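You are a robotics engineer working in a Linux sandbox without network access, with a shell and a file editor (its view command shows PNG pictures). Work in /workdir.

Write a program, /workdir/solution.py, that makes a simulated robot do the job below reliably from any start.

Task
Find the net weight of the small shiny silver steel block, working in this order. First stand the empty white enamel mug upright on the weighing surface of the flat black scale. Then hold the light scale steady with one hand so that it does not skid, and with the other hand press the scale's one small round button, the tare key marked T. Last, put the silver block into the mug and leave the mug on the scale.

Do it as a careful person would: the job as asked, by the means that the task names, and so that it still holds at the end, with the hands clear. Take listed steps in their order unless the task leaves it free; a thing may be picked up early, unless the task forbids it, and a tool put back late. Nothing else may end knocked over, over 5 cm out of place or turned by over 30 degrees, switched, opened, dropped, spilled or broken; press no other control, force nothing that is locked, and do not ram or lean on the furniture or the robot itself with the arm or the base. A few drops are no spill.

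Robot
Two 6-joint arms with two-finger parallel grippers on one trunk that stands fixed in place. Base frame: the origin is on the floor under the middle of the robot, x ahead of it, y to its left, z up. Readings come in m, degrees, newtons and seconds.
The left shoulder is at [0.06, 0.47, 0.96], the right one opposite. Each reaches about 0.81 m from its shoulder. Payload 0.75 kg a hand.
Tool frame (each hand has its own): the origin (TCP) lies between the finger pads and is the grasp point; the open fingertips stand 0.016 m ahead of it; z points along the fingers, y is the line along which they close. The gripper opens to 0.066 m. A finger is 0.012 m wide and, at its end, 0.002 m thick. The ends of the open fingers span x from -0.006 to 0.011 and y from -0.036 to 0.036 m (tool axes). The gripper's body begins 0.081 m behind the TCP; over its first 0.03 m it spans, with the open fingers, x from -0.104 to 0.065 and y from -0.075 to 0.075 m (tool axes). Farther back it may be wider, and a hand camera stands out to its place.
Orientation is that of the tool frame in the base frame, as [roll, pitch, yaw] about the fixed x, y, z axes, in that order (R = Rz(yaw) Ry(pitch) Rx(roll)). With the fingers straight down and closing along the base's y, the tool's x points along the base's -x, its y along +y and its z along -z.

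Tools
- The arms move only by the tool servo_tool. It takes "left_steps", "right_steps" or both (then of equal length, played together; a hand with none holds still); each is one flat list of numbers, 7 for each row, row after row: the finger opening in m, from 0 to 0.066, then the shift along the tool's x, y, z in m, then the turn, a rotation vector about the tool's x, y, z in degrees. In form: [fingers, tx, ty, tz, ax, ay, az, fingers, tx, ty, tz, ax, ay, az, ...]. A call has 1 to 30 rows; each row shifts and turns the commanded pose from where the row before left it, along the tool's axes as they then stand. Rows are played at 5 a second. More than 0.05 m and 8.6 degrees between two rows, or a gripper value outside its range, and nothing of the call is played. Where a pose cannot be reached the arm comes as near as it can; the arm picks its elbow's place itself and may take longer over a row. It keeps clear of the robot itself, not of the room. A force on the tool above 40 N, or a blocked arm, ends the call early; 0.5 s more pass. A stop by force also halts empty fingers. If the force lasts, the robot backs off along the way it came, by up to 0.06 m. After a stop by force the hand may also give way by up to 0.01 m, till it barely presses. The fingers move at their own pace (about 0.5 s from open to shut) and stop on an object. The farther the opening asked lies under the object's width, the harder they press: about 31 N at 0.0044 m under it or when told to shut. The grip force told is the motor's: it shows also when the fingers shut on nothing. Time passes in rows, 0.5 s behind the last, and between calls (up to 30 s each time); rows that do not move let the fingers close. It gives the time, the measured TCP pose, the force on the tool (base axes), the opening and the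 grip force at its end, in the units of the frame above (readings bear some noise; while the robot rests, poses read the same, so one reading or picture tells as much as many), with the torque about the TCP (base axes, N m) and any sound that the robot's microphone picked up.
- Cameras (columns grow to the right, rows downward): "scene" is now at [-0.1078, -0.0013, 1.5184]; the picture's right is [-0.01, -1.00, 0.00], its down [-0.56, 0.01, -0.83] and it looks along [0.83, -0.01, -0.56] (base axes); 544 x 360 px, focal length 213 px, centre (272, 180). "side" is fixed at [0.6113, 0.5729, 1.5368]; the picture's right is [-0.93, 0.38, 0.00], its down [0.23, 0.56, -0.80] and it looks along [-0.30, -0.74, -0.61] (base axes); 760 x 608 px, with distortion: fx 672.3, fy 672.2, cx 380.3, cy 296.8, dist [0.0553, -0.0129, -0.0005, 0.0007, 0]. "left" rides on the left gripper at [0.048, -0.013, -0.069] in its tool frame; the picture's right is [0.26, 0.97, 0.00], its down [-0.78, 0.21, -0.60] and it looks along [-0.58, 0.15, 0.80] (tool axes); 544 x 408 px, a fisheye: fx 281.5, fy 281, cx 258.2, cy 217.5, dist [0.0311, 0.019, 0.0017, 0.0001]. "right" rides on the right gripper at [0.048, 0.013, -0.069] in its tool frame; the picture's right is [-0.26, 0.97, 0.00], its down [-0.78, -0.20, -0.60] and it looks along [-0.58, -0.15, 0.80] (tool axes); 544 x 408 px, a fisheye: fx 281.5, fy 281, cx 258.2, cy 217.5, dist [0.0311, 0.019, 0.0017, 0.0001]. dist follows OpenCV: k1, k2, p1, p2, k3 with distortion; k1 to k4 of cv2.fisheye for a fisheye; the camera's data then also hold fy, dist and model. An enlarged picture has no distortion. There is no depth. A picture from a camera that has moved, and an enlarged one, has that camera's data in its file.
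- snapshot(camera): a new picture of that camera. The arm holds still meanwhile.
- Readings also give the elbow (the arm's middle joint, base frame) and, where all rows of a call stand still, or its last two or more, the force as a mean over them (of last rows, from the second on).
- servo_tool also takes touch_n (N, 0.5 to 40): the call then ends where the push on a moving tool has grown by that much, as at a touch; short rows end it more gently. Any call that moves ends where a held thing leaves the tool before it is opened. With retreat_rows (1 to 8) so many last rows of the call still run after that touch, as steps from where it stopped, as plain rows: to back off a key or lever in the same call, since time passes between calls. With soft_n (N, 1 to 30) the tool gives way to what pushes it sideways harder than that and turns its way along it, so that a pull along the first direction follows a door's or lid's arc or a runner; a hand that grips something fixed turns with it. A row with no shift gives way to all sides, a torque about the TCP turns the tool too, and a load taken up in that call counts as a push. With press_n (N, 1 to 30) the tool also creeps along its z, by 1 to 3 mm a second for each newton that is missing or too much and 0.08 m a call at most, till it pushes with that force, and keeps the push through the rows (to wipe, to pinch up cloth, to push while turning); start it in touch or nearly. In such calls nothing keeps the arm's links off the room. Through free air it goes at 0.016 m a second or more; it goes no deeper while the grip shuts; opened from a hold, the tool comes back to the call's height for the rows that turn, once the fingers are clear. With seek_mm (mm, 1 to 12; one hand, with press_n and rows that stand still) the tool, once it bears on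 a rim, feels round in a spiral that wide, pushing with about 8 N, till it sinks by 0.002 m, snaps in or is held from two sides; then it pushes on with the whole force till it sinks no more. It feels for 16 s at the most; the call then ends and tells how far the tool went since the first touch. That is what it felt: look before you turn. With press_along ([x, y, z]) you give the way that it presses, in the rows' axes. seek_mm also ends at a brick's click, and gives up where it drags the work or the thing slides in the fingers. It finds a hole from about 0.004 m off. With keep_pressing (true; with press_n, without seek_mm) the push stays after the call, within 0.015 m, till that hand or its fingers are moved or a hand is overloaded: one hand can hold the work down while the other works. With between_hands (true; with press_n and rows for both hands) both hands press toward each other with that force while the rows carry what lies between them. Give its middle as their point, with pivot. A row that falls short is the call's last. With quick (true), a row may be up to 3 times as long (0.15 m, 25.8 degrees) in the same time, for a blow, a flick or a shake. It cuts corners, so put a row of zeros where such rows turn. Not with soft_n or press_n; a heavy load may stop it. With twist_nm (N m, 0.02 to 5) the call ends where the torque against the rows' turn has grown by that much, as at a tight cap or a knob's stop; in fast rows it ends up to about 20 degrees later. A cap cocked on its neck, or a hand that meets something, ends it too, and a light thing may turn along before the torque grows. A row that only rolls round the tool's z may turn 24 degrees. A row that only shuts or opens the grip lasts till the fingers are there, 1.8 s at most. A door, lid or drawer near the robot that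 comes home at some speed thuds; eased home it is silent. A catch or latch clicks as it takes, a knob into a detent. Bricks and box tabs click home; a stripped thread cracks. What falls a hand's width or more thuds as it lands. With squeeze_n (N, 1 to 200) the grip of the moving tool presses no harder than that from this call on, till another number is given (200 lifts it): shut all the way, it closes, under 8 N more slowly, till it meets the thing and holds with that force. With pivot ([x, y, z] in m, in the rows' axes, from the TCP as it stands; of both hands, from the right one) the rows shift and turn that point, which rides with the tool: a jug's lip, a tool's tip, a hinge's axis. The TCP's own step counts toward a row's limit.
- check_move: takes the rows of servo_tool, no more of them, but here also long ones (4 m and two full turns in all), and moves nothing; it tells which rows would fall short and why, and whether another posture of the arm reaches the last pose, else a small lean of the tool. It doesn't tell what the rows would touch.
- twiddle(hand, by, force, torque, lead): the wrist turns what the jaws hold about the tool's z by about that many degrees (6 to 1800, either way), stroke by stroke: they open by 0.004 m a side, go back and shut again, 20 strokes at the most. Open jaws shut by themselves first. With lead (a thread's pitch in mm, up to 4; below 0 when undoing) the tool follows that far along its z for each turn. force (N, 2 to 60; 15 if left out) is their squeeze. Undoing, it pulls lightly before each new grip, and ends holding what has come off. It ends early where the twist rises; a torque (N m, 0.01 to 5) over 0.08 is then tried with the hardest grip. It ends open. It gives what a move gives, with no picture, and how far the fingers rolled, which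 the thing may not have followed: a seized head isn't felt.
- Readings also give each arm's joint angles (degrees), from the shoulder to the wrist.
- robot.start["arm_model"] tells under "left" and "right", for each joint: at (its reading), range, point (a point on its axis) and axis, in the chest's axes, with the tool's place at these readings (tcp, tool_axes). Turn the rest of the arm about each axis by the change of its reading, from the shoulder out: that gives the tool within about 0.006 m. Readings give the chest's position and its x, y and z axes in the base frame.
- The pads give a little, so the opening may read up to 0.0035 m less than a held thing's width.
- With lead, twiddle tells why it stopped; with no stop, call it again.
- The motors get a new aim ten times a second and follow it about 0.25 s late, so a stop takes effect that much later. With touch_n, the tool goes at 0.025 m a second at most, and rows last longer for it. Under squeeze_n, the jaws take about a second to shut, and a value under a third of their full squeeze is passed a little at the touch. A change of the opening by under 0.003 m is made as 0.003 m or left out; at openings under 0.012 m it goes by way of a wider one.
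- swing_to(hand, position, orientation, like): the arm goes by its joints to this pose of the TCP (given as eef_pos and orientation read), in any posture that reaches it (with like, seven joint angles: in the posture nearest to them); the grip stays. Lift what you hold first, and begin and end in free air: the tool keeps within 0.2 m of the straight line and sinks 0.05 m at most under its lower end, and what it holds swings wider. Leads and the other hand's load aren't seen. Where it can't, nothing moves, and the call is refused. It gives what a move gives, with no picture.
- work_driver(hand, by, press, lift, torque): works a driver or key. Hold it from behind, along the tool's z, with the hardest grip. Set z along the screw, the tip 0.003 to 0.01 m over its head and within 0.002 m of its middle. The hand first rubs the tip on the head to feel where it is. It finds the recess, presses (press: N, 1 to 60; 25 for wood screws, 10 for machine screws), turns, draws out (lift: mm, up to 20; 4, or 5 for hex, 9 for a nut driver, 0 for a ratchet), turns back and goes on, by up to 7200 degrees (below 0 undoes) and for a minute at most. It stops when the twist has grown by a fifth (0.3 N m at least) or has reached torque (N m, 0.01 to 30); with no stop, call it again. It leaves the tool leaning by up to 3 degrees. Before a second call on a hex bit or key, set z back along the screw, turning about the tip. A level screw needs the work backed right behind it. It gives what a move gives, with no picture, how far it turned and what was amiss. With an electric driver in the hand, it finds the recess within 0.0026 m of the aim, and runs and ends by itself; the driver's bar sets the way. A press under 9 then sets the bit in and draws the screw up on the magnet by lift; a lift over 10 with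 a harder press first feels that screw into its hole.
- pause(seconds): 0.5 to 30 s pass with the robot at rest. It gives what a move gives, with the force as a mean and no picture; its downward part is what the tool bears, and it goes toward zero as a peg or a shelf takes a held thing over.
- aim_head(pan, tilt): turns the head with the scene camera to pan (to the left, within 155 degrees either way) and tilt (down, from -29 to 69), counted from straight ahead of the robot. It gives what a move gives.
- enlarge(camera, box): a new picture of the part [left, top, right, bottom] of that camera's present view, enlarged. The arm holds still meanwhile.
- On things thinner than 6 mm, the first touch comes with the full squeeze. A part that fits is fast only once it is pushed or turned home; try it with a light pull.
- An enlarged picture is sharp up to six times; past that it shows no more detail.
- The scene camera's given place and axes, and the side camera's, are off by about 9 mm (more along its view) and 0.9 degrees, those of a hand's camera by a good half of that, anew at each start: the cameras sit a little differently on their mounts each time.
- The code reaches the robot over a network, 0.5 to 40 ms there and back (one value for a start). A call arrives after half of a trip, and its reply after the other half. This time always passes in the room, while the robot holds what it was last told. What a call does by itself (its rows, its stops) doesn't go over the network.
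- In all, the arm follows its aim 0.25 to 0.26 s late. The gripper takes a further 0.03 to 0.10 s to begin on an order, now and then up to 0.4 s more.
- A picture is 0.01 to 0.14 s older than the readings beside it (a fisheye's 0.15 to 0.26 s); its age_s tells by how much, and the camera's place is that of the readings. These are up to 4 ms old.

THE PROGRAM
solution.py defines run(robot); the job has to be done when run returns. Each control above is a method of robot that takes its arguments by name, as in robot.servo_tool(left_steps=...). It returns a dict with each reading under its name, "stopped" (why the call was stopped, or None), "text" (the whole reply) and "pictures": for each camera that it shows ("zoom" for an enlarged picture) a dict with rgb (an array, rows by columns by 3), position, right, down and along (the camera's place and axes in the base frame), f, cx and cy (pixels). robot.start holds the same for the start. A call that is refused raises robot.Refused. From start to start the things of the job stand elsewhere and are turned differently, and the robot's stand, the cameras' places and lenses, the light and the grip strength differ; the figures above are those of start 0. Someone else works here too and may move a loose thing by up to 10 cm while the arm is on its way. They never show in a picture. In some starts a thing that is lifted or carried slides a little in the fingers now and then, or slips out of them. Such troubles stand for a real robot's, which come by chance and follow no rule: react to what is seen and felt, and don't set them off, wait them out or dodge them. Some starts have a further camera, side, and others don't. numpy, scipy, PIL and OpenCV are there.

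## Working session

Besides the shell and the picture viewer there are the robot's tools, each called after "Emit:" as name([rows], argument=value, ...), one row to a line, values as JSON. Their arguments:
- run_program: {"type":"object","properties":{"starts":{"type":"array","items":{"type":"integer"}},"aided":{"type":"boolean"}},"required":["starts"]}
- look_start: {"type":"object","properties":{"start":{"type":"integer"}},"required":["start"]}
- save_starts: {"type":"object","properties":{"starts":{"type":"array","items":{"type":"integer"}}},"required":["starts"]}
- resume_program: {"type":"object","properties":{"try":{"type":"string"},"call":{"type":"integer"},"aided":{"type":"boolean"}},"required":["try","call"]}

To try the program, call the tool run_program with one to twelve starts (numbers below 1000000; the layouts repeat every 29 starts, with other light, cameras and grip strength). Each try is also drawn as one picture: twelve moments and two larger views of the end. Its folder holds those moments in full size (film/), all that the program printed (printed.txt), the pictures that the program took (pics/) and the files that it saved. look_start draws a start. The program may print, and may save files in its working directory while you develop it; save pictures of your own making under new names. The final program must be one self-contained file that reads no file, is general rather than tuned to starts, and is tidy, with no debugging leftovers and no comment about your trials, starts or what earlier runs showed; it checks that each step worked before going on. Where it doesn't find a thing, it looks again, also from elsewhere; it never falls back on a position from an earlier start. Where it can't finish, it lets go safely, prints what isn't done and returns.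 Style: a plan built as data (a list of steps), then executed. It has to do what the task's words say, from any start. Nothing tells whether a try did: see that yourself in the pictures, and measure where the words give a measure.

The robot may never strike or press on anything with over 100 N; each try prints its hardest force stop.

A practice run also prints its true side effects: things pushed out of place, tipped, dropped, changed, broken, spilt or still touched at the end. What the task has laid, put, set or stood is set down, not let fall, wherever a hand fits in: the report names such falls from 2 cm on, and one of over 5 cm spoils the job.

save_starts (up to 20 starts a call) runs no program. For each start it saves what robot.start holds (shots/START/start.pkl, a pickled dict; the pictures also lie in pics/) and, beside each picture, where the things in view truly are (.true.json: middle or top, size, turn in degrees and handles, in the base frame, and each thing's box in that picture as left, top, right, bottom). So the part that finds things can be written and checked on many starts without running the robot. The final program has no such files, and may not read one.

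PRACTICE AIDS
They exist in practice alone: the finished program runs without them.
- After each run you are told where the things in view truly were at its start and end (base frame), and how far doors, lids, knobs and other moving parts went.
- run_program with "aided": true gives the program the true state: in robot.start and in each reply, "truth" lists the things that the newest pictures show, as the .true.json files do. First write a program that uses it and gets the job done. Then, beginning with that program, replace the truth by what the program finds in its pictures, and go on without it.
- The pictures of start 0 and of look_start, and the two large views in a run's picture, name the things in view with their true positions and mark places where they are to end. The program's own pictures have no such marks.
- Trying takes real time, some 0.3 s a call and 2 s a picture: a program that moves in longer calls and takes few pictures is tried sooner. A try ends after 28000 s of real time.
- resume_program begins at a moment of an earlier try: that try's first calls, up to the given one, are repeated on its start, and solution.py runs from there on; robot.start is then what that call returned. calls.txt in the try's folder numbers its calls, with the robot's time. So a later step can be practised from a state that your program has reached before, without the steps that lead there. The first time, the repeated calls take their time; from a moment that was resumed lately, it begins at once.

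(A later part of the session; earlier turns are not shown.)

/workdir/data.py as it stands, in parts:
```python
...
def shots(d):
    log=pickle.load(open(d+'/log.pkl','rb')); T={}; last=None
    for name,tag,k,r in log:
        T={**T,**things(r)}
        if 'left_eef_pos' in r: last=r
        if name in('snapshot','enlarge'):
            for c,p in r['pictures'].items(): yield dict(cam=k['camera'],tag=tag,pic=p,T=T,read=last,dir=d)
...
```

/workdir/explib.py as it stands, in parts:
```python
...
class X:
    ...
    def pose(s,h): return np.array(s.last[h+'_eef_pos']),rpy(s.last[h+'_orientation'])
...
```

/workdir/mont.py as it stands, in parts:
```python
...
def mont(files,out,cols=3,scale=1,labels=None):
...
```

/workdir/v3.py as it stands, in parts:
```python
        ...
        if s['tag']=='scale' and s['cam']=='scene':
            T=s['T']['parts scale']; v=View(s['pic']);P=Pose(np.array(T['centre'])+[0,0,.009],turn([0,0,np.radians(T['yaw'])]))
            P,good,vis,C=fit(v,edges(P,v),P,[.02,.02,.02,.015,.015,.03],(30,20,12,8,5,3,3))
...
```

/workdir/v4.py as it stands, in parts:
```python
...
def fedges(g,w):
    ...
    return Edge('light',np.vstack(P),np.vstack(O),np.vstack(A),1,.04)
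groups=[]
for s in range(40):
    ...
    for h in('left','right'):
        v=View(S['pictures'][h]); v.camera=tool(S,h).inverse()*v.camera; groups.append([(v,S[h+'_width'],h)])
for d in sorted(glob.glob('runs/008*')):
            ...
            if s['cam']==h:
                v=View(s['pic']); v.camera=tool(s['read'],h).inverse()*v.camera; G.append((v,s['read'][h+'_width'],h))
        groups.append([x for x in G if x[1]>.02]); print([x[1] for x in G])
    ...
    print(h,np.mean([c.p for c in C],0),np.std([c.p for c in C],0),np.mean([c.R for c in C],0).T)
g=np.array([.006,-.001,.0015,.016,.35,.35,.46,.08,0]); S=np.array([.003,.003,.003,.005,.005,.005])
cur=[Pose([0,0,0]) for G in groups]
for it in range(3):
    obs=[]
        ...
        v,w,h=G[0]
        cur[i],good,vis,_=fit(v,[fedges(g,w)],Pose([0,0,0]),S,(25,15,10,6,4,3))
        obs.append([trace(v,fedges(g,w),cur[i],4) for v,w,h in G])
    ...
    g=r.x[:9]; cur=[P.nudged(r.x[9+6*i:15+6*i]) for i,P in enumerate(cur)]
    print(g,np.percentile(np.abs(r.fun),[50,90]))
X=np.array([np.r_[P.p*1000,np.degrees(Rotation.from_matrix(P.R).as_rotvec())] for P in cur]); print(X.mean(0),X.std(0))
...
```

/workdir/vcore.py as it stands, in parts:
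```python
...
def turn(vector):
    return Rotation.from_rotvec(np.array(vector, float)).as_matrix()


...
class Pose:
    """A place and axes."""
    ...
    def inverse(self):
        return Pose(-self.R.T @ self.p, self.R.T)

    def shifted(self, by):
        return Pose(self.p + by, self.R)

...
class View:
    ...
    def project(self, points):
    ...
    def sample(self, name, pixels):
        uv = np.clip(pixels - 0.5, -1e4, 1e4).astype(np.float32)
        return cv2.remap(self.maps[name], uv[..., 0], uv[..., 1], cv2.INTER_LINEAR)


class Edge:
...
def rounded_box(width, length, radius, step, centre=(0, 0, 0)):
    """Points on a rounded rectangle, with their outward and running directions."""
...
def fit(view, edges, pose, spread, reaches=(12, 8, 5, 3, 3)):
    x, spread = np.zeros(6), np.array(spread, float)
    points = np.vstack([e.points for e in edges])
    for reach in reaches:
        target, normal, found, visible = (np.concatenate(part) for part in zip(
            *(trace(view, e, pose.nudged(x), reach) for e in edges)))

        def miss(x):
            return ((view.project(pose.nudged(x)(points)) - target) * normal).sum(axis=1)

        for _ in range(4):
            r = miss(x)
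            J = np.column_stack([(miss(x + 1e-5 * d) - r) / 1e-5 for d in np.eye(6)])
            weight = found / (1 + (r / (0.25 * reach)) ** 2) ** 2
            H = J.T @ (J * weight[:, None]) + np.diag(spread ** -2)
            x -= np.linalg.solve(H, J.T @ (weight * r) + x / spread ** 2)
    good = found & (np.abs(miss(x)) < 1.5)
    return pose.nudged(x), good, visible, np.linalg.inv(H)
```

View /tmp/a.png

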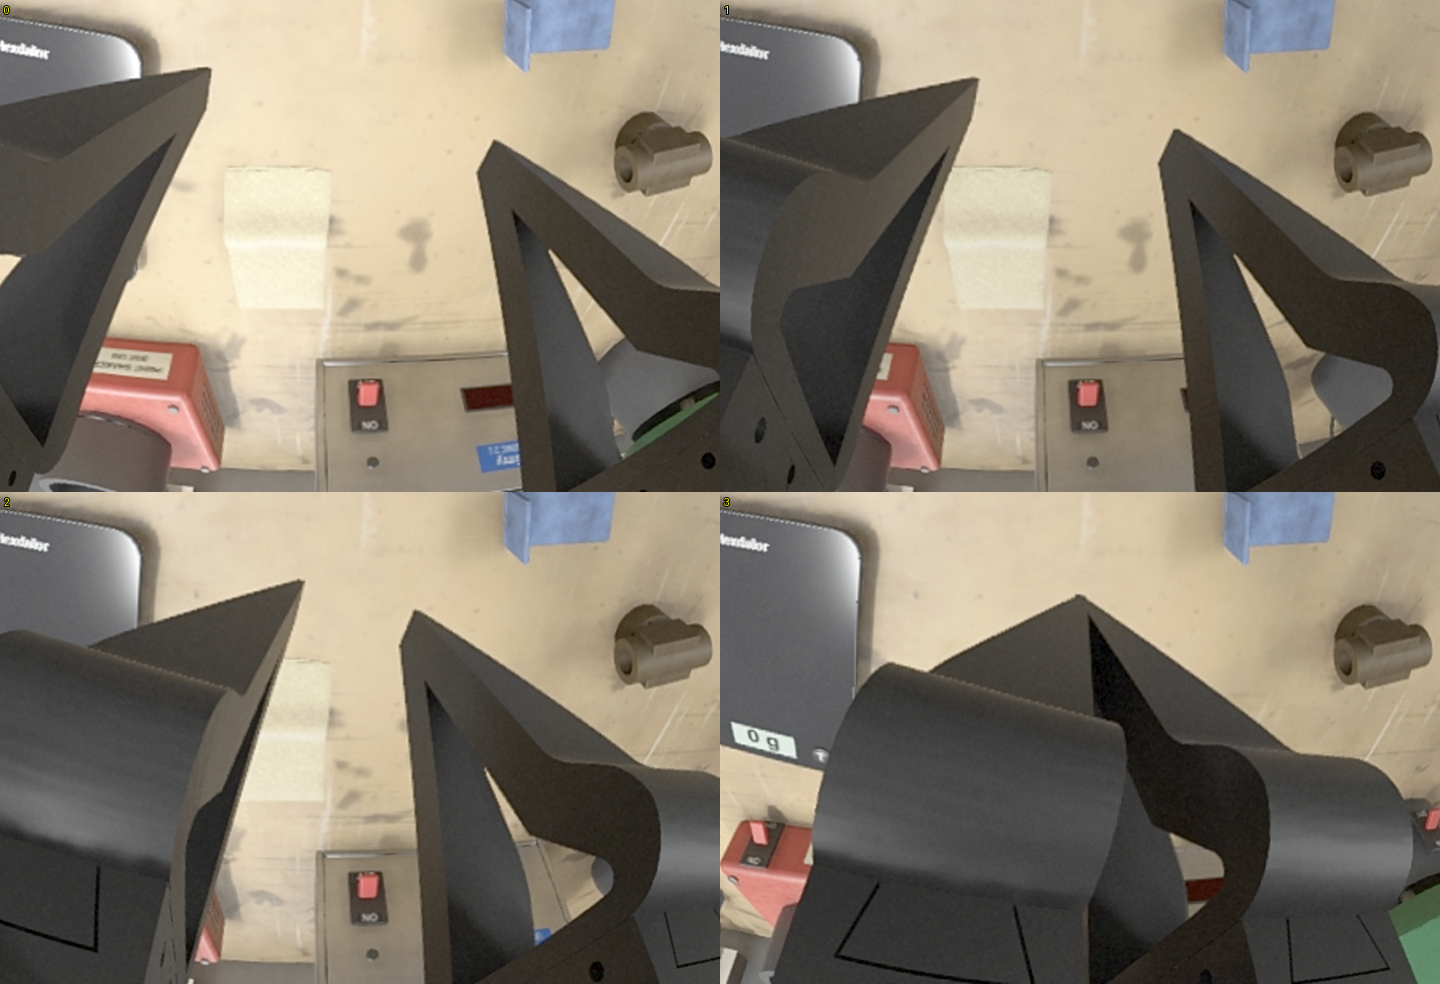

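```bash
cd /workdir && cat > v5.py <<'E'
from vcore import *; from data import *
from scipy.optimize import least_squares
np.set_printoptions(precision=4,suppress=True,linewidth=150)
def tool(r,h): return Pose(r[h+'_eef_pos'],Rotation.from_euler('xyz',r[h+'_orientation'],degrees=True).as_matrix())
S=[s for s in shots('runs/008_start7') if s['cam']=='left']
V=[]
for s in S:
    v=View(s['pic']); v.camera=tool(s['read'],'left').inverse()*v.camera; V.append((v,s['read']['left_width']))
print([w for v,w in V], V[0][0].camera.p, {k:V[0][0].lens[k] for k in('f','fy','cx','cy')})
def px(x,y,i): return np.array([((x-720*(i%2))/.8+100)/2,((y-492*(i//2))/.8+200)/2])
pts=[(0,-1,'A',px(210,68,0)),(0,-1,'B',px(207,108,0)),(0,1,'A',px(494,141,0)),(0,1,'B',px(478,175,0)),
(1,-1,'A',px(978,78,1)),(1,1,'A',px(1175,129,1)),(1,1,'B',px(1159,163,1)),(2,-1,'A',px(303,580,2)),(2,1,'A',px(415,610,2)),(2,1,'B',px(401,645,2)),(4,1,'A',px(1080,596,3))]
def res(x):
    out=[]
    for i,s,k,u in pts:
        v,w=V[i]; P=np.array([x[0] if k=='A' else x[1],s*(w/2+x[4])+x[3],x[2]]); out.append(v.project(P)-u)
    return np.concatenate(out)
r=least_squares(res,[.005,-.005,.016,0,0]); print(r.x,r.fun)
xa,xb,zt,y0,yi=r.x
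lines=[(0,-1,'A',px(0,113,0)),(0,1,'A',px(712,285,0)),(1,-1,'A',px(722,141,1)),(1,1,'A',px(1400,270,1)),(0,-1,'B',px(130,280,0)),(0,1,'B',px(510,450,0)),(2,1,'B',px(424,900,2))]
for k,x0 in(('A',xa),('B',xb)):
    L=[l for l in lines if l[2]==k]
    def res(x):
        return np.concatenate([V[i][0].project(np.array([x0+x[0]*x[2+j],s*(V[i][1]/2+yi+x[1]*x[2+j])+y0,zt-x[2+j]]))-u for j,(i,s,_,u) in enumerate(L)])
    r=least_squares(res,[.2,.3]+[.03]*len(L)); print(k,r.x,r.fun)
E
python3 v5.py
```

```text
[0.0659, 0.0451, 0.025, 0.008, 0.0, 0.0659] [ 0.0466 -0.0125 -0.069 ] {'f': 281.5, 'fy': 281.0, 'cx': 258.2, 'cy': 217.5}
[ 0.0068 -0.003   0.0192  0.0039  0.0001] [ 0.085   0.9803 -1.3344  1.0369  0.3389 -1.157  -0.3574 -1.6315 -0.0239  0.9821  0.482  -0.4965  0.4713 -0.0407  0.363   0.9288 -0.1695 -0.6907
 -0.5456  0.029   0.7863 -0.2511]
A [0.2082 0.4453 0.044  0.0513 0.0525 0.0509] [-0.4984 -2.1619  1.245  -1.7409  0.187   0.6412 -1.9378  2.6832]
B [-0.4696  0.1406  0.0367  0.0575  0.0503] [-2.2346 -0.9318  1.1889 -0.0797 -3.0184  0.1459]
```

```bash
cd /workdir && sed -i 's/g=np.array(\[.006,-.001,.0015,.016,.35,.35,.46,.08,0\])/g=np.array([.006,-.004,.0008,.016,.21,.4,.445,.1,0])/; s/for it in range(3)/for it in range(5)/' v4.py && time python3 v4.py
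```

```text
[0.0659, 0.045, 0.0248, 0.0079, 0.0, 0.0659]
[0.0659, 0.045, 0.0248, 0.0079, 0.0, 0.0655]
[0.0659, 0.0451, 0.025, 0.008, 0.0, 0.0659]
[0.0659, 0.0451, 0.025, 0.008, 0.0, 0.0659]
left [ 0.0477 -0.0128 -0.0684] [0.001  0.0008 0.0005] [[ 0.2559  0.9667  0.0002]
 [-0.7758  0.2054 -0.5967]
 [-0.5768  0.1525  0.8025]]
right [ 0.0478  0.0126 -0.0697] [0.0005 0.0002 0.0005] [[-0.2559  0.9667  0.0002]
 [-0.7758 -0.2052 -0.5966]
 [-0.5767 -0.1528  0.8025]]
[ 0.0061 -0.0038  0.0009  0.0161  0.2031  0.3957  0.444   0.108  -0.0002] [0.108  0.5584]
[ 0.006  -0.0037  0.001   0.0161  0.2011  0.3923  0.4436  0.1116 -0.0003] [0.1053 0.4825]
[ 0.006  -0.0037  0.0011  0.0161  0.2001  0.3886  0.4437  0.1123 -0.0003] [0.0984 0.4389]
[ 0.006  -0.0037  0.0012  0.0161  0.1992  0.3866  0.4441  0.1116 -0.0003] [0.0905 0.4124]
[ 0.006  -0.0037  0.0012  0.0161  0.1988  0.3851  0.4444  0.1109 -0.0003] [0.0879 0.4105]
[ 1.9701 -0.6335  0.0423  0.0071 -0.027  -0.0039] [4.2602 3.3879 5.635  0.1667 0.1178 0.2767]
real	0m31.581s
user	0m31.161s
sys	0m0.463s
```

View /tmp/a.png

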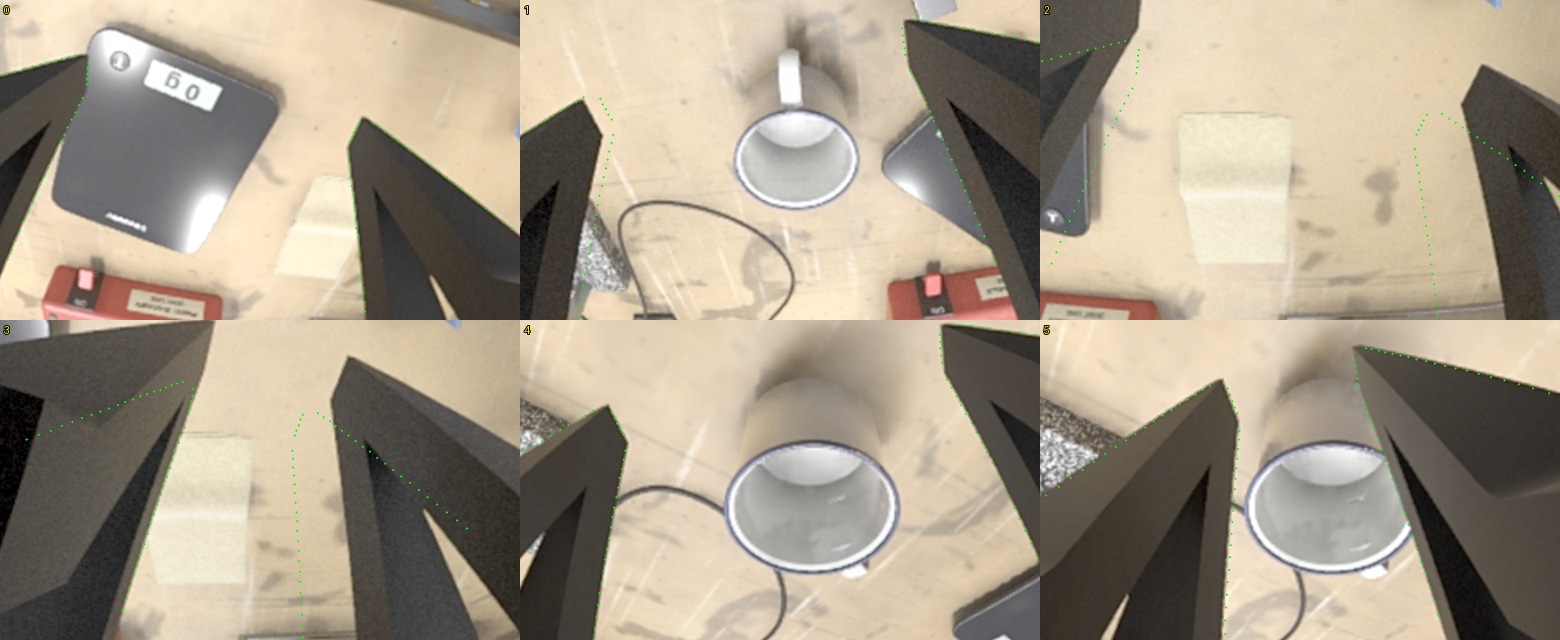

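```bash
cd /workdir && cat >> vcore.py <<'E'


def best_shift(view, edge, pose, shifts, gap=0.0015):
    """The one of the shifts under which the edge shows the most contrast."""
    sides = [view.sample(edge.channel, view.project(pose(edge.points + k * gap * edge.outward) + shifts[:, None]))
             for k in (-1, 1)]
    contrast = np.clip(edge.sign * (sides[1] - sides[0]), 0, 4 * edge.least).mean(axis=1)
    return pose.shifted(shifts[contrast.argmax()])


def lattice(half, step):
    axes = [np.arange(-h, h + step / 2, step) for h in half]
    return np.stack(np.meshgrid(*axes), axis=-1).reshape(-1, 3)
E
python3 - <<'E'
import re
s=open('/workdir/v4.py').read()
s=s.replace("g=np.array([.006,-.004,.0008,.016,.21,.4,.445,.1,0])","g=np.array([.006,-.0037,.0012,.016,.2,.385,.444,.11,0])")
s=s.replace("cur=[Pose([0,0,0]) for G in groups]","""cur=[]
for G in groups:
    v,w,h=G[0]; cur.append(best_shift(v,fedges(g,w),Pose([0,0,0]),lattice([.015]*3,.0015),.001))""")
s=s.replace("fit(v,[fedges(g,w)],Pose([0,0,0]),S,(25,15,10,6,4,3))","fit(v,[fedges(g,w)],cur[i],S,(8,6,4,3)); q.append(good.mean())")
s=s.replace("    obs=[]\n","    obs=[];q=[]\n").replace("print(g,np.percentile","print(np.sort(q)[:8],g,np.percentile").replace("range(5)","range(4)")
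s=s.replace("v=View(S['pictures'][h]); v.camera=tool(S,h).inverse()*v.camera","v=View(S['pictures'][h],MOUNT[h])").replace("v=View(s['pic']); v.camera=tool(s['read'],h).inverse()*v.camera","v=View(s['pic'],MOUNT[h])")
s=s.replace("groups=[]","""MOUNT={h:Pose([.048,-.013*k,-.069],np.array([[.2559*k,.9667,0],[-.7758,.2054*k,-.5967],[-.5768,.1525*k,.8025]]).T) for h,k in(('left',1),('right',-1))}
groups=[]""")
s+="""
print(np.round(X[80:],1)); print(np.abs(X).max(0))
for k in (0,1): print(X[k:80:2].mean(0))
"""
open('/workdir/v4.py','w').write(s)
E
time python3 v4.py
```

```text
[0.0659, 0.045, 0.0248, 0.0079, 0.0, 0.0659]
[0.0659, 0.045, 0.0248, 0.0079, 0.0, 0.0655]
[0.0659, 0.0451, 0.025, 0.008, 0.0, 0.0659]
[0.0659, 0.0451, 0.025, 0.008, 0.0, 0.0659]
left [ 0.048 -0.013 -0.069] [0. 0. 0.] [[ 0.2559  0.9667  0.    ]
 [-0.7758  0.2054 -0.5967]
 [-0.5768  0.1525  0.8025]]
right [ 0.048  0.013 -0.069] [0. 0. 0.] [[-0.2559  0.9667  0.    ]
 [-0.7758 -0.2054 -0.5967]
 [-0.5768 -0.1525  0.8025]]
[0.6    0.6    0.6778 0.6889 0.6889 0.7    0.7    0.7   ] [ 0.0061 -0.0038  0.0013  0.0159  0.1993  0.3836  0.4442  0.1092  0.    ] [0.1009 0.379 ]
[0.6889 0.7    0.7    0.7111 0.7111 0.7111 0.7333 0.7444] [ 0.0061 -0.0038  0.0013  0.0159  0.1991  0.3815  0.4441  0.1087 -0.    ] [0.0774 0.3379]
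[0.6667 0.6778 0.6889 0.7222 0.7444 0.7444 0.7556 0.7667] [ 0.006  -0.0038  0.0014  0.0158  0.1986  0.3793  0.4445  0.1081 -0.    ] [0.067  0.2868]
[0.6556 0.7    0.7111 0.7111 0.7667 0.7667 0.7778 0.7889] [ 0.0061 -0.0038  0.0014  0.0158  0.1984  0.3787  0.4446  0.108  -0.    ] [0.0635 0.2584]
[ 2.4204 -0.639   0.4179  0.0186 -0.0731  0.0075] [4.9357 3.2081 6.0673 0.3378 0.2452 0.3951]
[[15.  -0.1 -8.5  0.2 -0.2  0.1]
 [ 9.1  2.8 -8.6 -0.3  0.1 -0.1]
 [ 2.1  3.9  3.9  0.2 -0.2  0.6]
 [-6.8 -4.7  5.  -0.5  0.  -0.1]]
[15.7493  8.134  13.8065  0.827   0.6954  0.9473]
[ 3.0842 -1.2241  0.3235  0.269  -0.1255  0.2631]
[ 1.5153 -0.1659  0.7598 -0.2191 -0.0217 -0.2596]
real	0m34.601s
user	0m33.063s
sys	0m1.789s
```

View /tmp/a.png

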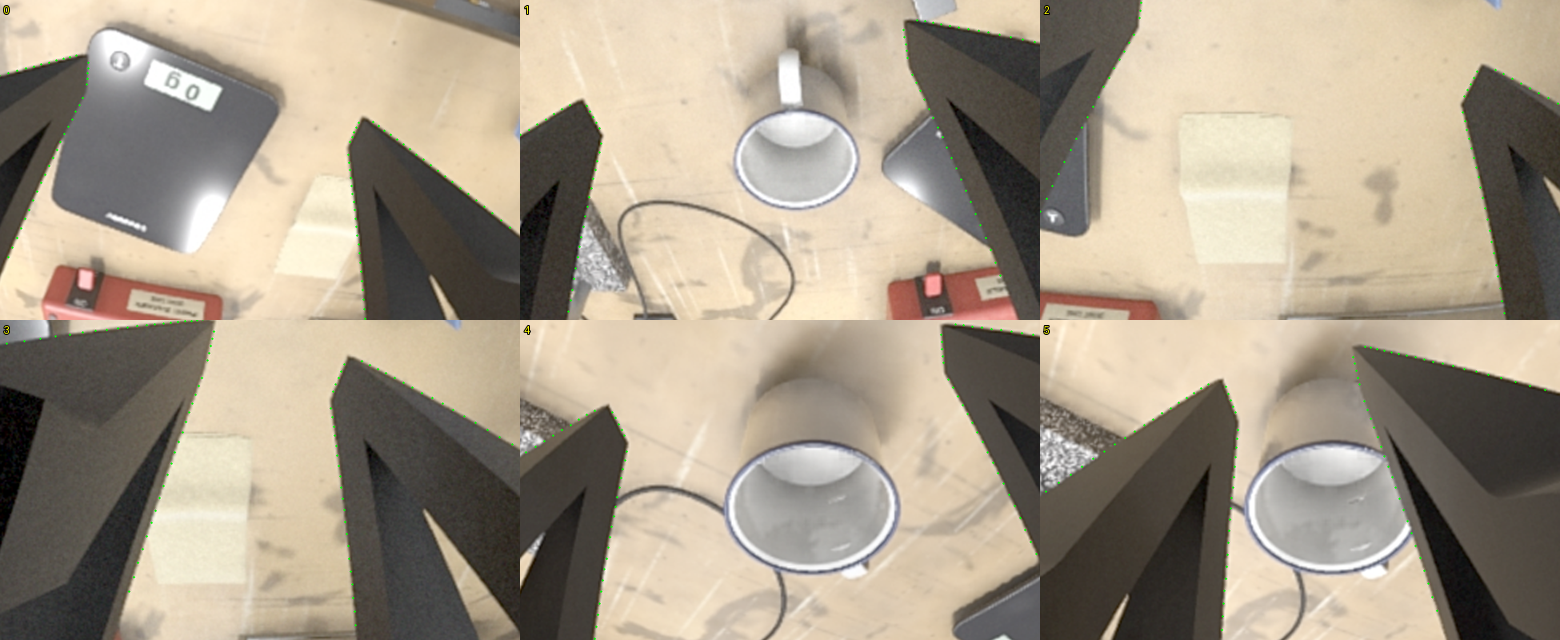

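```bash
cd /workdir
cat >> vcore.py <<'E'


def finger_edge(opening):
    d = np.linspace(0.002, 0.04, 20)[:, None]
    points, outward, along = [], [], []
    for s in (1, -1):
        front, back = np.array([0.0085, s * (opening / 2 + 0.0014), 0.016]), np.array([-0.0014, s * opening / 2, 0.016])
        for start, run, out in ((front + d * [0.198, s * 0.445, -1], [0.198, s * 0.445, -1], [0, s, 0.4]),
                                (back + d * [-0.379, s * 0.108, -1], [-0.379, s * 0.108, -1], [-1, -s, 0.3]),
                                (back + np.linspace(0.002, 0.008, 5)[:, None] * [1, 0, 0], [1, 0, 0], [0, 0, 1])):
            points += list(start)
            along += [run] * len(start)
            outward += [out] * len(start)
    return Edge("light", np.array(points), np.array(outward), np.array(along), 1, 0.04)


def nominal_mount(side):
    k = 1 if side == "left" else -1
    return Pose([0.048, -0.013 * k, -0.069], np.transpose(
        [[0.2559 * k, 0.9667, 0], [-0.7758, 0.2054 * k, -0.5967], [-0.5768, 0.1525 * k, 0.8025]]))


def calibrate(picture, side, opening):
    view, edge = View(picture, nominal_mount(side)), finger_edge(opening)
    pose = best_shift(view, edge, Pose([0, 0, 0]), lattice([0.0165] * 3, 0.0015), 0.001)
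    pose, good, _, _ = fit(view, [edge], pose, [0.003] * 3 + [0.006] * 3, (8, 6, 4, 3))
    return pose.inverse() * view.camera, good.mean()


def mask_fingers(view, tool, opening):
    for s in (1, -1):
        y = opening / 2
        corners = np.array([[x, s * (y + dy), z] for x, dy, z in (
            (0.0085, 0.0014, 0.016), (-0.0014, 0, 0.016), (0.0224, 0.0325, -0.054), (-0.028, 0.0075, -0.054), (-0.028, 0.0325, -0.054), (0.0224, 0, -0.054))])
        hull = cv2.convexHull(view.project(tool(corners)).astype(np.int32))
        cv2.fillConvexPoly(view.maps["clear"], hull, 0)
        cv2.polylines(view.maps["clear"], [hull], True, 0, 5)
E
cat > v6.py <<'E'
from vcore import *; from data import *; from mont import mont
np.set_printoptions(precision=1,suppress=True,linewidth=170)
def tool(r,h): return Pose(r[h+'_eef_pos'],Rotation.from_euler('xyz',r[h+'_orientation'],degrees=True).as_matrix())
def edges():
    p,o,a=rounded_box(.168,.218,.02,.004,(0,0,-.002))
    return [Edge('warm',p,o,a),Edge('light',*rounded_box(.0602,.0242,0,.003,(0,-.0858,.0003)),-1,.03)]
ims=[];rec=[]
for d in DIRS:
    M={}
    for s in shots(d):
        h=s['cam']
        if h=='scene': continue
        if h not in M: M[h]=calibrate(s['pic'],h,.066)[0]
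        t=tool(s['read'],h); v=View(s['pic'],t*M[h]); mask_fingers(v,t,.066)
        T=s['T']['parts scale'];P0=Pose(np.array(T['centre'])+[0,0,.009],turn([0,0,np.radians(T['yaw'])]))
        E=edges(); best=None
        P=best_shift(v,E[0],P0,lattice([.04,.04,.02],.004),.004)
        P,good,vis,C=fit(v,E,P,[.02,.02,.02,.08,.08,.08],(20,12,8,5,3,3))
        true=P0*P.inverse()*t
        e=np.r_[(true.p-t.p)*1000,np.degrees(Rotation.from_matrix(true.R@t.R.T).as_rotvec())]
        if vis.sum()>60:
            ok=good.sum()/vis.sum()
            if ok>.7: print(d[-3:],h[0],s['tag'].ljust(6),e,'| tool',np.degrees(Rotation.from_matrix(t.R.T@true.R).as_rotvec()),np.array(s['read'][h+'_joint angles']).round(),vis.sum(),round(ok,2),np.degrees(np.sqrt(np.diag(C))[3:]).max().round(2)); rec.append((d,h,s['read'],t.p,t.R,true.p,true.R))
            im=s['pic']['rgb'].copy(); im[v.maps['clear']<.5]//=2
            for u,g in zip(v.project(P(np.vstack([e.points for e in E]))),good): cv2.circle(im,tuple(int(a) for a in u),1,(0,255,0) if g else (255,0,0),-1)
            ims.append(im)
mont(ims[:12],'/tmp/a.png',4,.7); pickle.dump(rec,open('/tmp/kinrec.pkl','wb'))
E
time python3 v6.py
```

```text
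rt2 l scale  [-3.9 -0.1  3.8 -4.2 -0.1  0.1] | tool [ 1.3 -3.7 -1.5] [ 40.  37.   0.  41.  -0.  76. -25.] 172 0.88 0.29
rt2 l scale  [-2.7 -1.9  4.6 -4.  -0.3  0.4] | tool [ 2.6 -2.8 -1.3] [41. 40.  0. 42.  0. 79.  1.] 179 0.84 0.17
rt2 l mug    [-7.7  3.9 10.6 -4.   1.8 -0.4] | tool [ 2.2 -3.2 -1.9] [ 64.  33.   0.  42.  -1.  65. -12.] 100 0.9 1.61
rt2 l mug    [-6.5  4.7 15.5 -4.5  2.4 -0.3] | tool [ 4.2 -2.  -2.2] [65. 38.  0. 41.  0. 65. 16.] 126 0.74 0.77
rt2 r block  [10.4 27.4 -5.4  2.7 -1.3  1.7] | tool [-1.  -2.9 -1.6] [62. 12.  0. 96.  0. 52.  6.] 82 0.89 1.83
rt2 r scale  [-3.4  2.   5.5  1.6 -2.7  1.5] | tool [-0.2 -3.  -1.7] [47. 45.  0. 43.  0. 52. -2.] 166 0.86 0.13
rt2 r mug    [-9.5 17.   2.7  1.8 -2.3  1.3] | tool [ 1.3 -2.6 -1.4] [ 51.  -0.   0.  96.  -0.  64. -22.] 132 0.8 0.43
100 l scale  [ 3.   5.  -4.8 -0.6  3.3  3.1] | tool [ 1.   1.5 -4.1] [ 49.  -2.   0. 101.   0.  48. -11.] 172 0.82 0.29
100 l scale  [ 2.1  6.1 -1.6  0.4  1.9  3.8] | tool [ 0.1  1.7 -3.9] [50. 11.  0. 85. -0. 75. 17.] 169 0.75 0.3
100 r block  [-2.8  0.  10.   3.6  3.1 -4.3] | tool [-2.3 -1.   5.9] [ 58.   8.   0. 103.  -1.  42.   8.] 197 0.76 0.43
100 r scale  [-7.7 -6.   8.9  4.   2.8 -3.5] | tool [-1.1 -2.8  5.2] [ 61.  43.   0.  41.   0.  66. -22.] 173 0.72 0.4
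101 l block  [ 2.8  4.9 -1.2  0.9  1.4  2.7] | tool [-0.8  1.4 -2.7] [49.  6.  0. 88.  0. 68. 18.] 190 0.85 0.28
101 l scale  [-0.1  3.5 -3.   0.5  1.   3.3] | tool [-1.3  0.7 -3.1] [37. 35.  0. 44.  0. 79. 22.] 178 0.85 0.33
101 l scale  [ 1.7  2.8 -5.2  0.   1.6  2.6] | tool [-0.6  1.3 -2.7] [37. 29.  0. 69. -0. 49. -2.] 161 0.81 0.19
101 r scale  [ 0.2 -0.5  3.7  2.7  1.3 -1.6] | tool [-0.5 -1.2  3.1] [48. 49.  0. 42.  0. 41. -8.] 179 0.85 0.24
101 r mug    [-0.  -1.   2.6  1.8  0.7 -2.3] | tool [-0.9 -1.   2.7] [ 43.   8.   0.  86.  -0.  72. -18.] 236 0.84 0.27
102 l block  [-4.4  1.4 11.6 -1.  -1.6 -4.4] | tool [ 1.4 -1.9  4.2] [48. 30.  0. 54. -0. 72.  1.] 64 0.86 2.48
102 l scale  [-0.3 -3.6  1.1  1.1 -2.4 -4. ] | tool [-0.7 -1.5  4.5] [32. 19.  0. 68.  0. 74.  4.] 133 0.89 0.26
102 l scale  [-0.7 -3.5  0.8  1.2 -2.5 -4. ] | tool [-1.3 -1.2  4.5] [ 30.  16.   0.  83.   0.  62. -17.] 151 0.93 0.15
102 r block  [-1.8  3.2 -0.2 -0.9 -2.1 -0.3] | tool [ 2.  -0.9 -0.5] [49. 46.  0. 40.  0. 72.  6.] 136 0.88 0.22
102 r mug    [15.2 -0.1 10.4 -1.7  0.4  1.2] | tool [ 0.3  1.7 -1.3] [ 39.  35.   0.  42.   0.  96. -23.] 81 0.83 2.77
103 l block  [ 1.2  1.7 -0.4  1.8  0.1 -2.1] | tool [0.1 1.5 2.3] [52.  0.  0. 99. -0. 47.  5.] 209 0.73 0.24
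103 l block  [ 1.9  3.9 -1.4  1.1  0.2 -2.7] | tool [0.7 0.7 2.8] [ 51.  14.   0.  94.  -0.  54. -22.] 79 0.89 0.51
103 l scale  [ 0.2  4.5 -2.   0.9  0.2 -2.5] | tool [0.8 0.6 2.5] [37. 31.  0. 51.  0. 69. -4.] 108 0.92 1.05
103 l scale  [ 0.6  2.  -1.5  1.3  0.4 -2.4] | tool [-0.3  1.   2.6] [37. 35.  0. 52. -0. 74. 16.] 170 0.86 0.15
103 r block  [-5.7  2.5  5.7  3.   0.3 -1.4] | tool [-1.5 -2.1  2.1] [60. 33.  0. 66. -0. 52. 16.] 155 0.88 0.54
103 r mug    [-4.1  5.8  1.4  2.3 -1.2 -2.2] | tool [ 0.4 -2.6  2.2] [ 45.  20.   0.  67.   0.  89. -22.] 236 0.82 0.26
104 l block  [-0.2  0.6 -1.4 -2.1  1.3  3.9] | tool [ 0.8 -0.9 -4.4] [58. 40.  0. 40.  0. 77. 11.] 136 0.9 0.39
104 l block  [-4.9  4.   6.9 -2.6  2.2  3.4] | tool [ 2.2 -1.3 -4.1] [58. 42.  0. 42.  0. 82. -7.] 120 0.85 0.37
104 l scale  [-3.2 -0.3  0.8 -2.4  0.7  3.9] | tool [ 0.7 -1.1 -4.4] [40. 34.  0. 43.  0. 82. -7.] 186 0.8 0.29
104 l scale  [-1.7  0.3  0.8 -2.8  1.2  3.8] | tool [ 0.8 -0.9 -4.7] [38. 28.  0. 66.  0. 59. -6.] 180 0.72 0.18
104 r block  [ 0.2  0.6 -0.1  2.4  1.   0.2] | tool [-2.5 -0.4  0.1] [50. 24.  0. 69.  0. 80. 19.] 184 0.83 0.35
104 r scale  [ 1.9 -2.7  2.   1.2  0.4  0. ] | tool [-0.7 -0.8  0.7] [ 49.  47.   0.  42.  -0.  48. -12.] 183 0.9 0.16
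104 r mug    [-11.6   3.6   6.1  -0.5  -0.9  -0.8] | tool [ 1.  -0.6  0.5] [38.  3.  0. 92.  0. 69. 10.] 87 0.92 1.16
105 l block  [ 0.7 -0.7 -0.7  0.9 -1.2  0.4] | tool [-1.5 -0.3  0.1] [53. 10.  0. 83. -0. 68. 12.] 143 0.89 0.28
105 l block  [-0.4 -1.  -1.6  1.2 -0.9 -0.1] | tool [-1.3  0.2  0.7] [ 50.  10.   0. 104.   0.  42.   9.] 122 0.72 1.25
105 l scale  [-0.5 -0.7 -2.6  0.9 -1.2  0.9] | tool [-1.7  0.1  0. ] [ 42.  35.   0.  47.   0.  67. -12.] 156 0.89 0.23
105 l scale  [ 0.3 -0.9 -2.5  1.  -0.9  0.7] | tool [-1.5  0.5 -0. ] [ 42.  41.   0.  44.   0.  69. -17.] 168 0.9 0.12
105 r block  [  0.3 -13.3   2.8   0.6   2.9   3.6] | tool [-3.   2.2 -2.9] [61. 42.  0. 48. -0. 77. 22.] 146 0.83 0.81
105 r scale  [ 3.9 -7.9 -1.8 -0.   1.3  2.7] | tool [-2.3  1.  -1.5] [48. 46.  0. 43.  0. 53.  4.] 158 0.87 0.18
105 r mug    [-2.4 -1.2 -1.6 -0.9  0.3  1.4] | tool [-0.4  0.8 -1.4] [ 38.  -1.   0. 102.  -0.  46.  -5.] 157 0.73 0.72
106 l block  [-1.8  4.7  1.1 -0.8  2.4  0.1] | tool [ 1.8  1.7 -0.3] [42.  9.  0. 82. -0. 85. 15.] 143 0.92 0.28
106 l block  [ 24.8 -17.2 -16.   -0.2   0.8   2.8] | tool [-0.8  0.2 -2.8] [ 44.   0.   0. 117.   0.  35.  14.] 103 0.77 0.45
106 l scale  [-1.5  2.3 -0.2 -0.9  1.8 -0.1] | tool [ 1.7  1.2 -0.2] [32. 28.  0. 52.  0. 91.  4.] 187 0.82 0.24
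106 l scale  [-1.   3.1 -1.2 -1.1  1.9  0.2] | tool [ 1.9  1.1 -0.5] [32. 30.  0. 59. -0. 81.  1.] 163 0.91 0.15
106 l mug    [-0.   4.3 -4.7  0.5  2.1 -0.5] | tool [ 1.6  1.5 -0.3] [59. 24.  0. 53. -0. 74. -1.] 61 0.97 2.16
106 l mug    [-0.5  4.5  1.4  0.   2.7 -0.4] | tool [ 1.7  2.1 -0.4] [56. 34.  0. 42. -0. 85. 17.] 90 0.98 1.44
106 r mug    [ 1.8 -2.4  1.  -2.9 -1.5 -1.5] | tool [3.1 1.3 1.3] [55. 29.  0. 52.  0. 94.  5.] 205 0.82 0.25
107 l block  [-1.3  1.3  1.1  1.6 -1.  -1.6] | tool [-0.2  0.9  2.3] [ 53.  -3.   0. 104.   0.  44. -24.] 140 0.88 0.4
107 l scale  [ 0.4  0.3 -0.8  1.6 -1.  -0.5] | tool [-1.8 -0.4  0.7] [31. 26.  0. 56.  0. 93. 11.] 167 0.84 0.27
107 l scale  [ 0.6  0.3 -1.8  1.7 -1.1 -0.7] | tool [-2.   0.1  0.8] [32. 26.  0. 65.  0. 85. -2.] 153 0.91 0.19
107 r mug    [-4.3  0.5  1.6  2.3  1.6  0.5] | tool [-2.6 -0.9 -0.4] [ 55.  34.   0.  43.  -0. 100.   1.] 225 0.86 0.25
108 l block  [-0.6 -1.5  2.1  1.1 -1.4 -3.9] | tool [ 0.3 -0.   4.3] [ 52.  -9.   0. 108.  -0.  54. -12.] 220 0.79 0.26
108 l block  [-0.6 -1.7  0.8  0.6 -1.  -4.5] | tool [ 0.2 -0.2  4.6] [ 52.   1.   0. 111.   0.  52.   2.] 107 0.89 0.24
108 l scale  [-0.7  1.7  0.3  0.7 -0.7 -4.4] | tool [ 0.5 -0.1  4.4] [37. 26.  0. 59.  0. 77.  6.] 180 0.87 0.28
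108 l scale  [ 0.1 -0.3 -0.4  1.7 -1.4 -3.9] | tool [ 0.2 -0.1  4.5] [37. 20.  0. 83. -1. 45. -3.] 175 0.81 0.17
108 r mug    [-0.   2.3  4.7  0.3 -3.   2.4] | tool [ 2.  -1.7 -2.8] [ 46.   0.   0.  95.  -0.  70. -20.] 236 0.83 0.33
109 l block  [-2.6 -3.1  0.4 -0.1 -1.3 -0.1] | tool [-0.7 -0.9  0.6] [61. 13.  0. 81. -0. 54. 11.] 85 0.87 0.38
109 l block  [-1.6 -3.3  0.9 -0.3 -1.2  0.3] | tool [-1.  -0.8  0.2] [60. 15.  0. 96.  0. 36. -4.] 93 0.92 0.2
109 l scale  [-1.1 -1.1  0.7 -0.2 -1.5  0.3] | tool [-1.  -1.2 -0.1] [45. 14.  0. 73.  0. 81. -2.] 174 0.77 0.32
109 l scale  [-0.8 -2.4  0.9  0.1 -1.3  0.2] | tool [-1.1 -0.7  0.2] [47.  8.  0. 98. -0. 51. -8.] 164 0.82 0.17
109 r block  [-10.5  -2.3   3.4   1.5   1.5  -3.5] | tool [-1.  -0.4  4. ] [57. 19.  0. 85. -0. 59. -0.] 127 0.88 0.81
109 r scale  [ 0.6 -2.3  1.7  2.   2.4 -1.9] | tool [-1.4 -1.   3.2] [ 59.  43.   0.  43.   0.  63. -18.] 170 0.84 0.12
109 r mug    [-1.2 -1.6  2.5  2.3  1.8 -2. ] | tool [-2.1 -0.1  2.8] [43.  3.  0. 92.  0. 65.  3.] 155 0.88 0.29
110 l scale  [-4.7 -1.6  5.8 -5.8  1.5  0.6] | tool [ 3.7 -4.4 -1.9] [ 43.  37.   0.  43.   0.  86. -20.] 156 0.88 0.23
110 r block  [ 5.  11.1 -3.3  3.2  0.4 -1.7] | tool [-1.8 -2.3  2.2] [ 54.  -1.   0. 111.  -0.  54.   2.] 236 0.75 0.42
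111 l block  [-6.2 -8.6  7.5 -3.9 -0.   2.6] | tool [ 3.  -2.  -2.9] [48. 20.  0. 67. -0. 86. 19.] 143 0.76 0.35
111 l block  [-4.4 -5.5  9.5 -5.   0.6  2.9] | tool [ 2.7 -2.7 -4.4] [ 49.  10.   0. 105.   0.  35.  16.] 110 0.83 0.43
111 l scale  [-3.4 -2.   7.5 -4.5 -0.8  2. ] | tool [ 2.1 -2.9 -3.5] [33. 38.  0. 42.  0. 68.  7.] 100 0.87 0.56
111 l scale  [-4.4 -3.3  5.6 -4.2 -1.4  2.8] | tool [ 0.2 -3.7 -3.6] [ 33.  40.   0.  44.   0.  73. -20.] 108 0.92 0.27
111 r block  [ 3.5 -4.8 -0.5  1.2  1.8 -0.6] | tool [-1.6 -0.7  1.5] [ 59.  39.   0.  59.   0.  58. -18.] 68 0.94 0.6
111 r mug    [ 3.  -2.7  1.5  1.4  0.9 -1.2] | tool [-0.8 -0.2  1.9] [38. 18.  0. 75.  0. 54. -2.] 200 0.8 0.3
real	0m19.659s
user	0m17.424s
sys	0m2.438s
```

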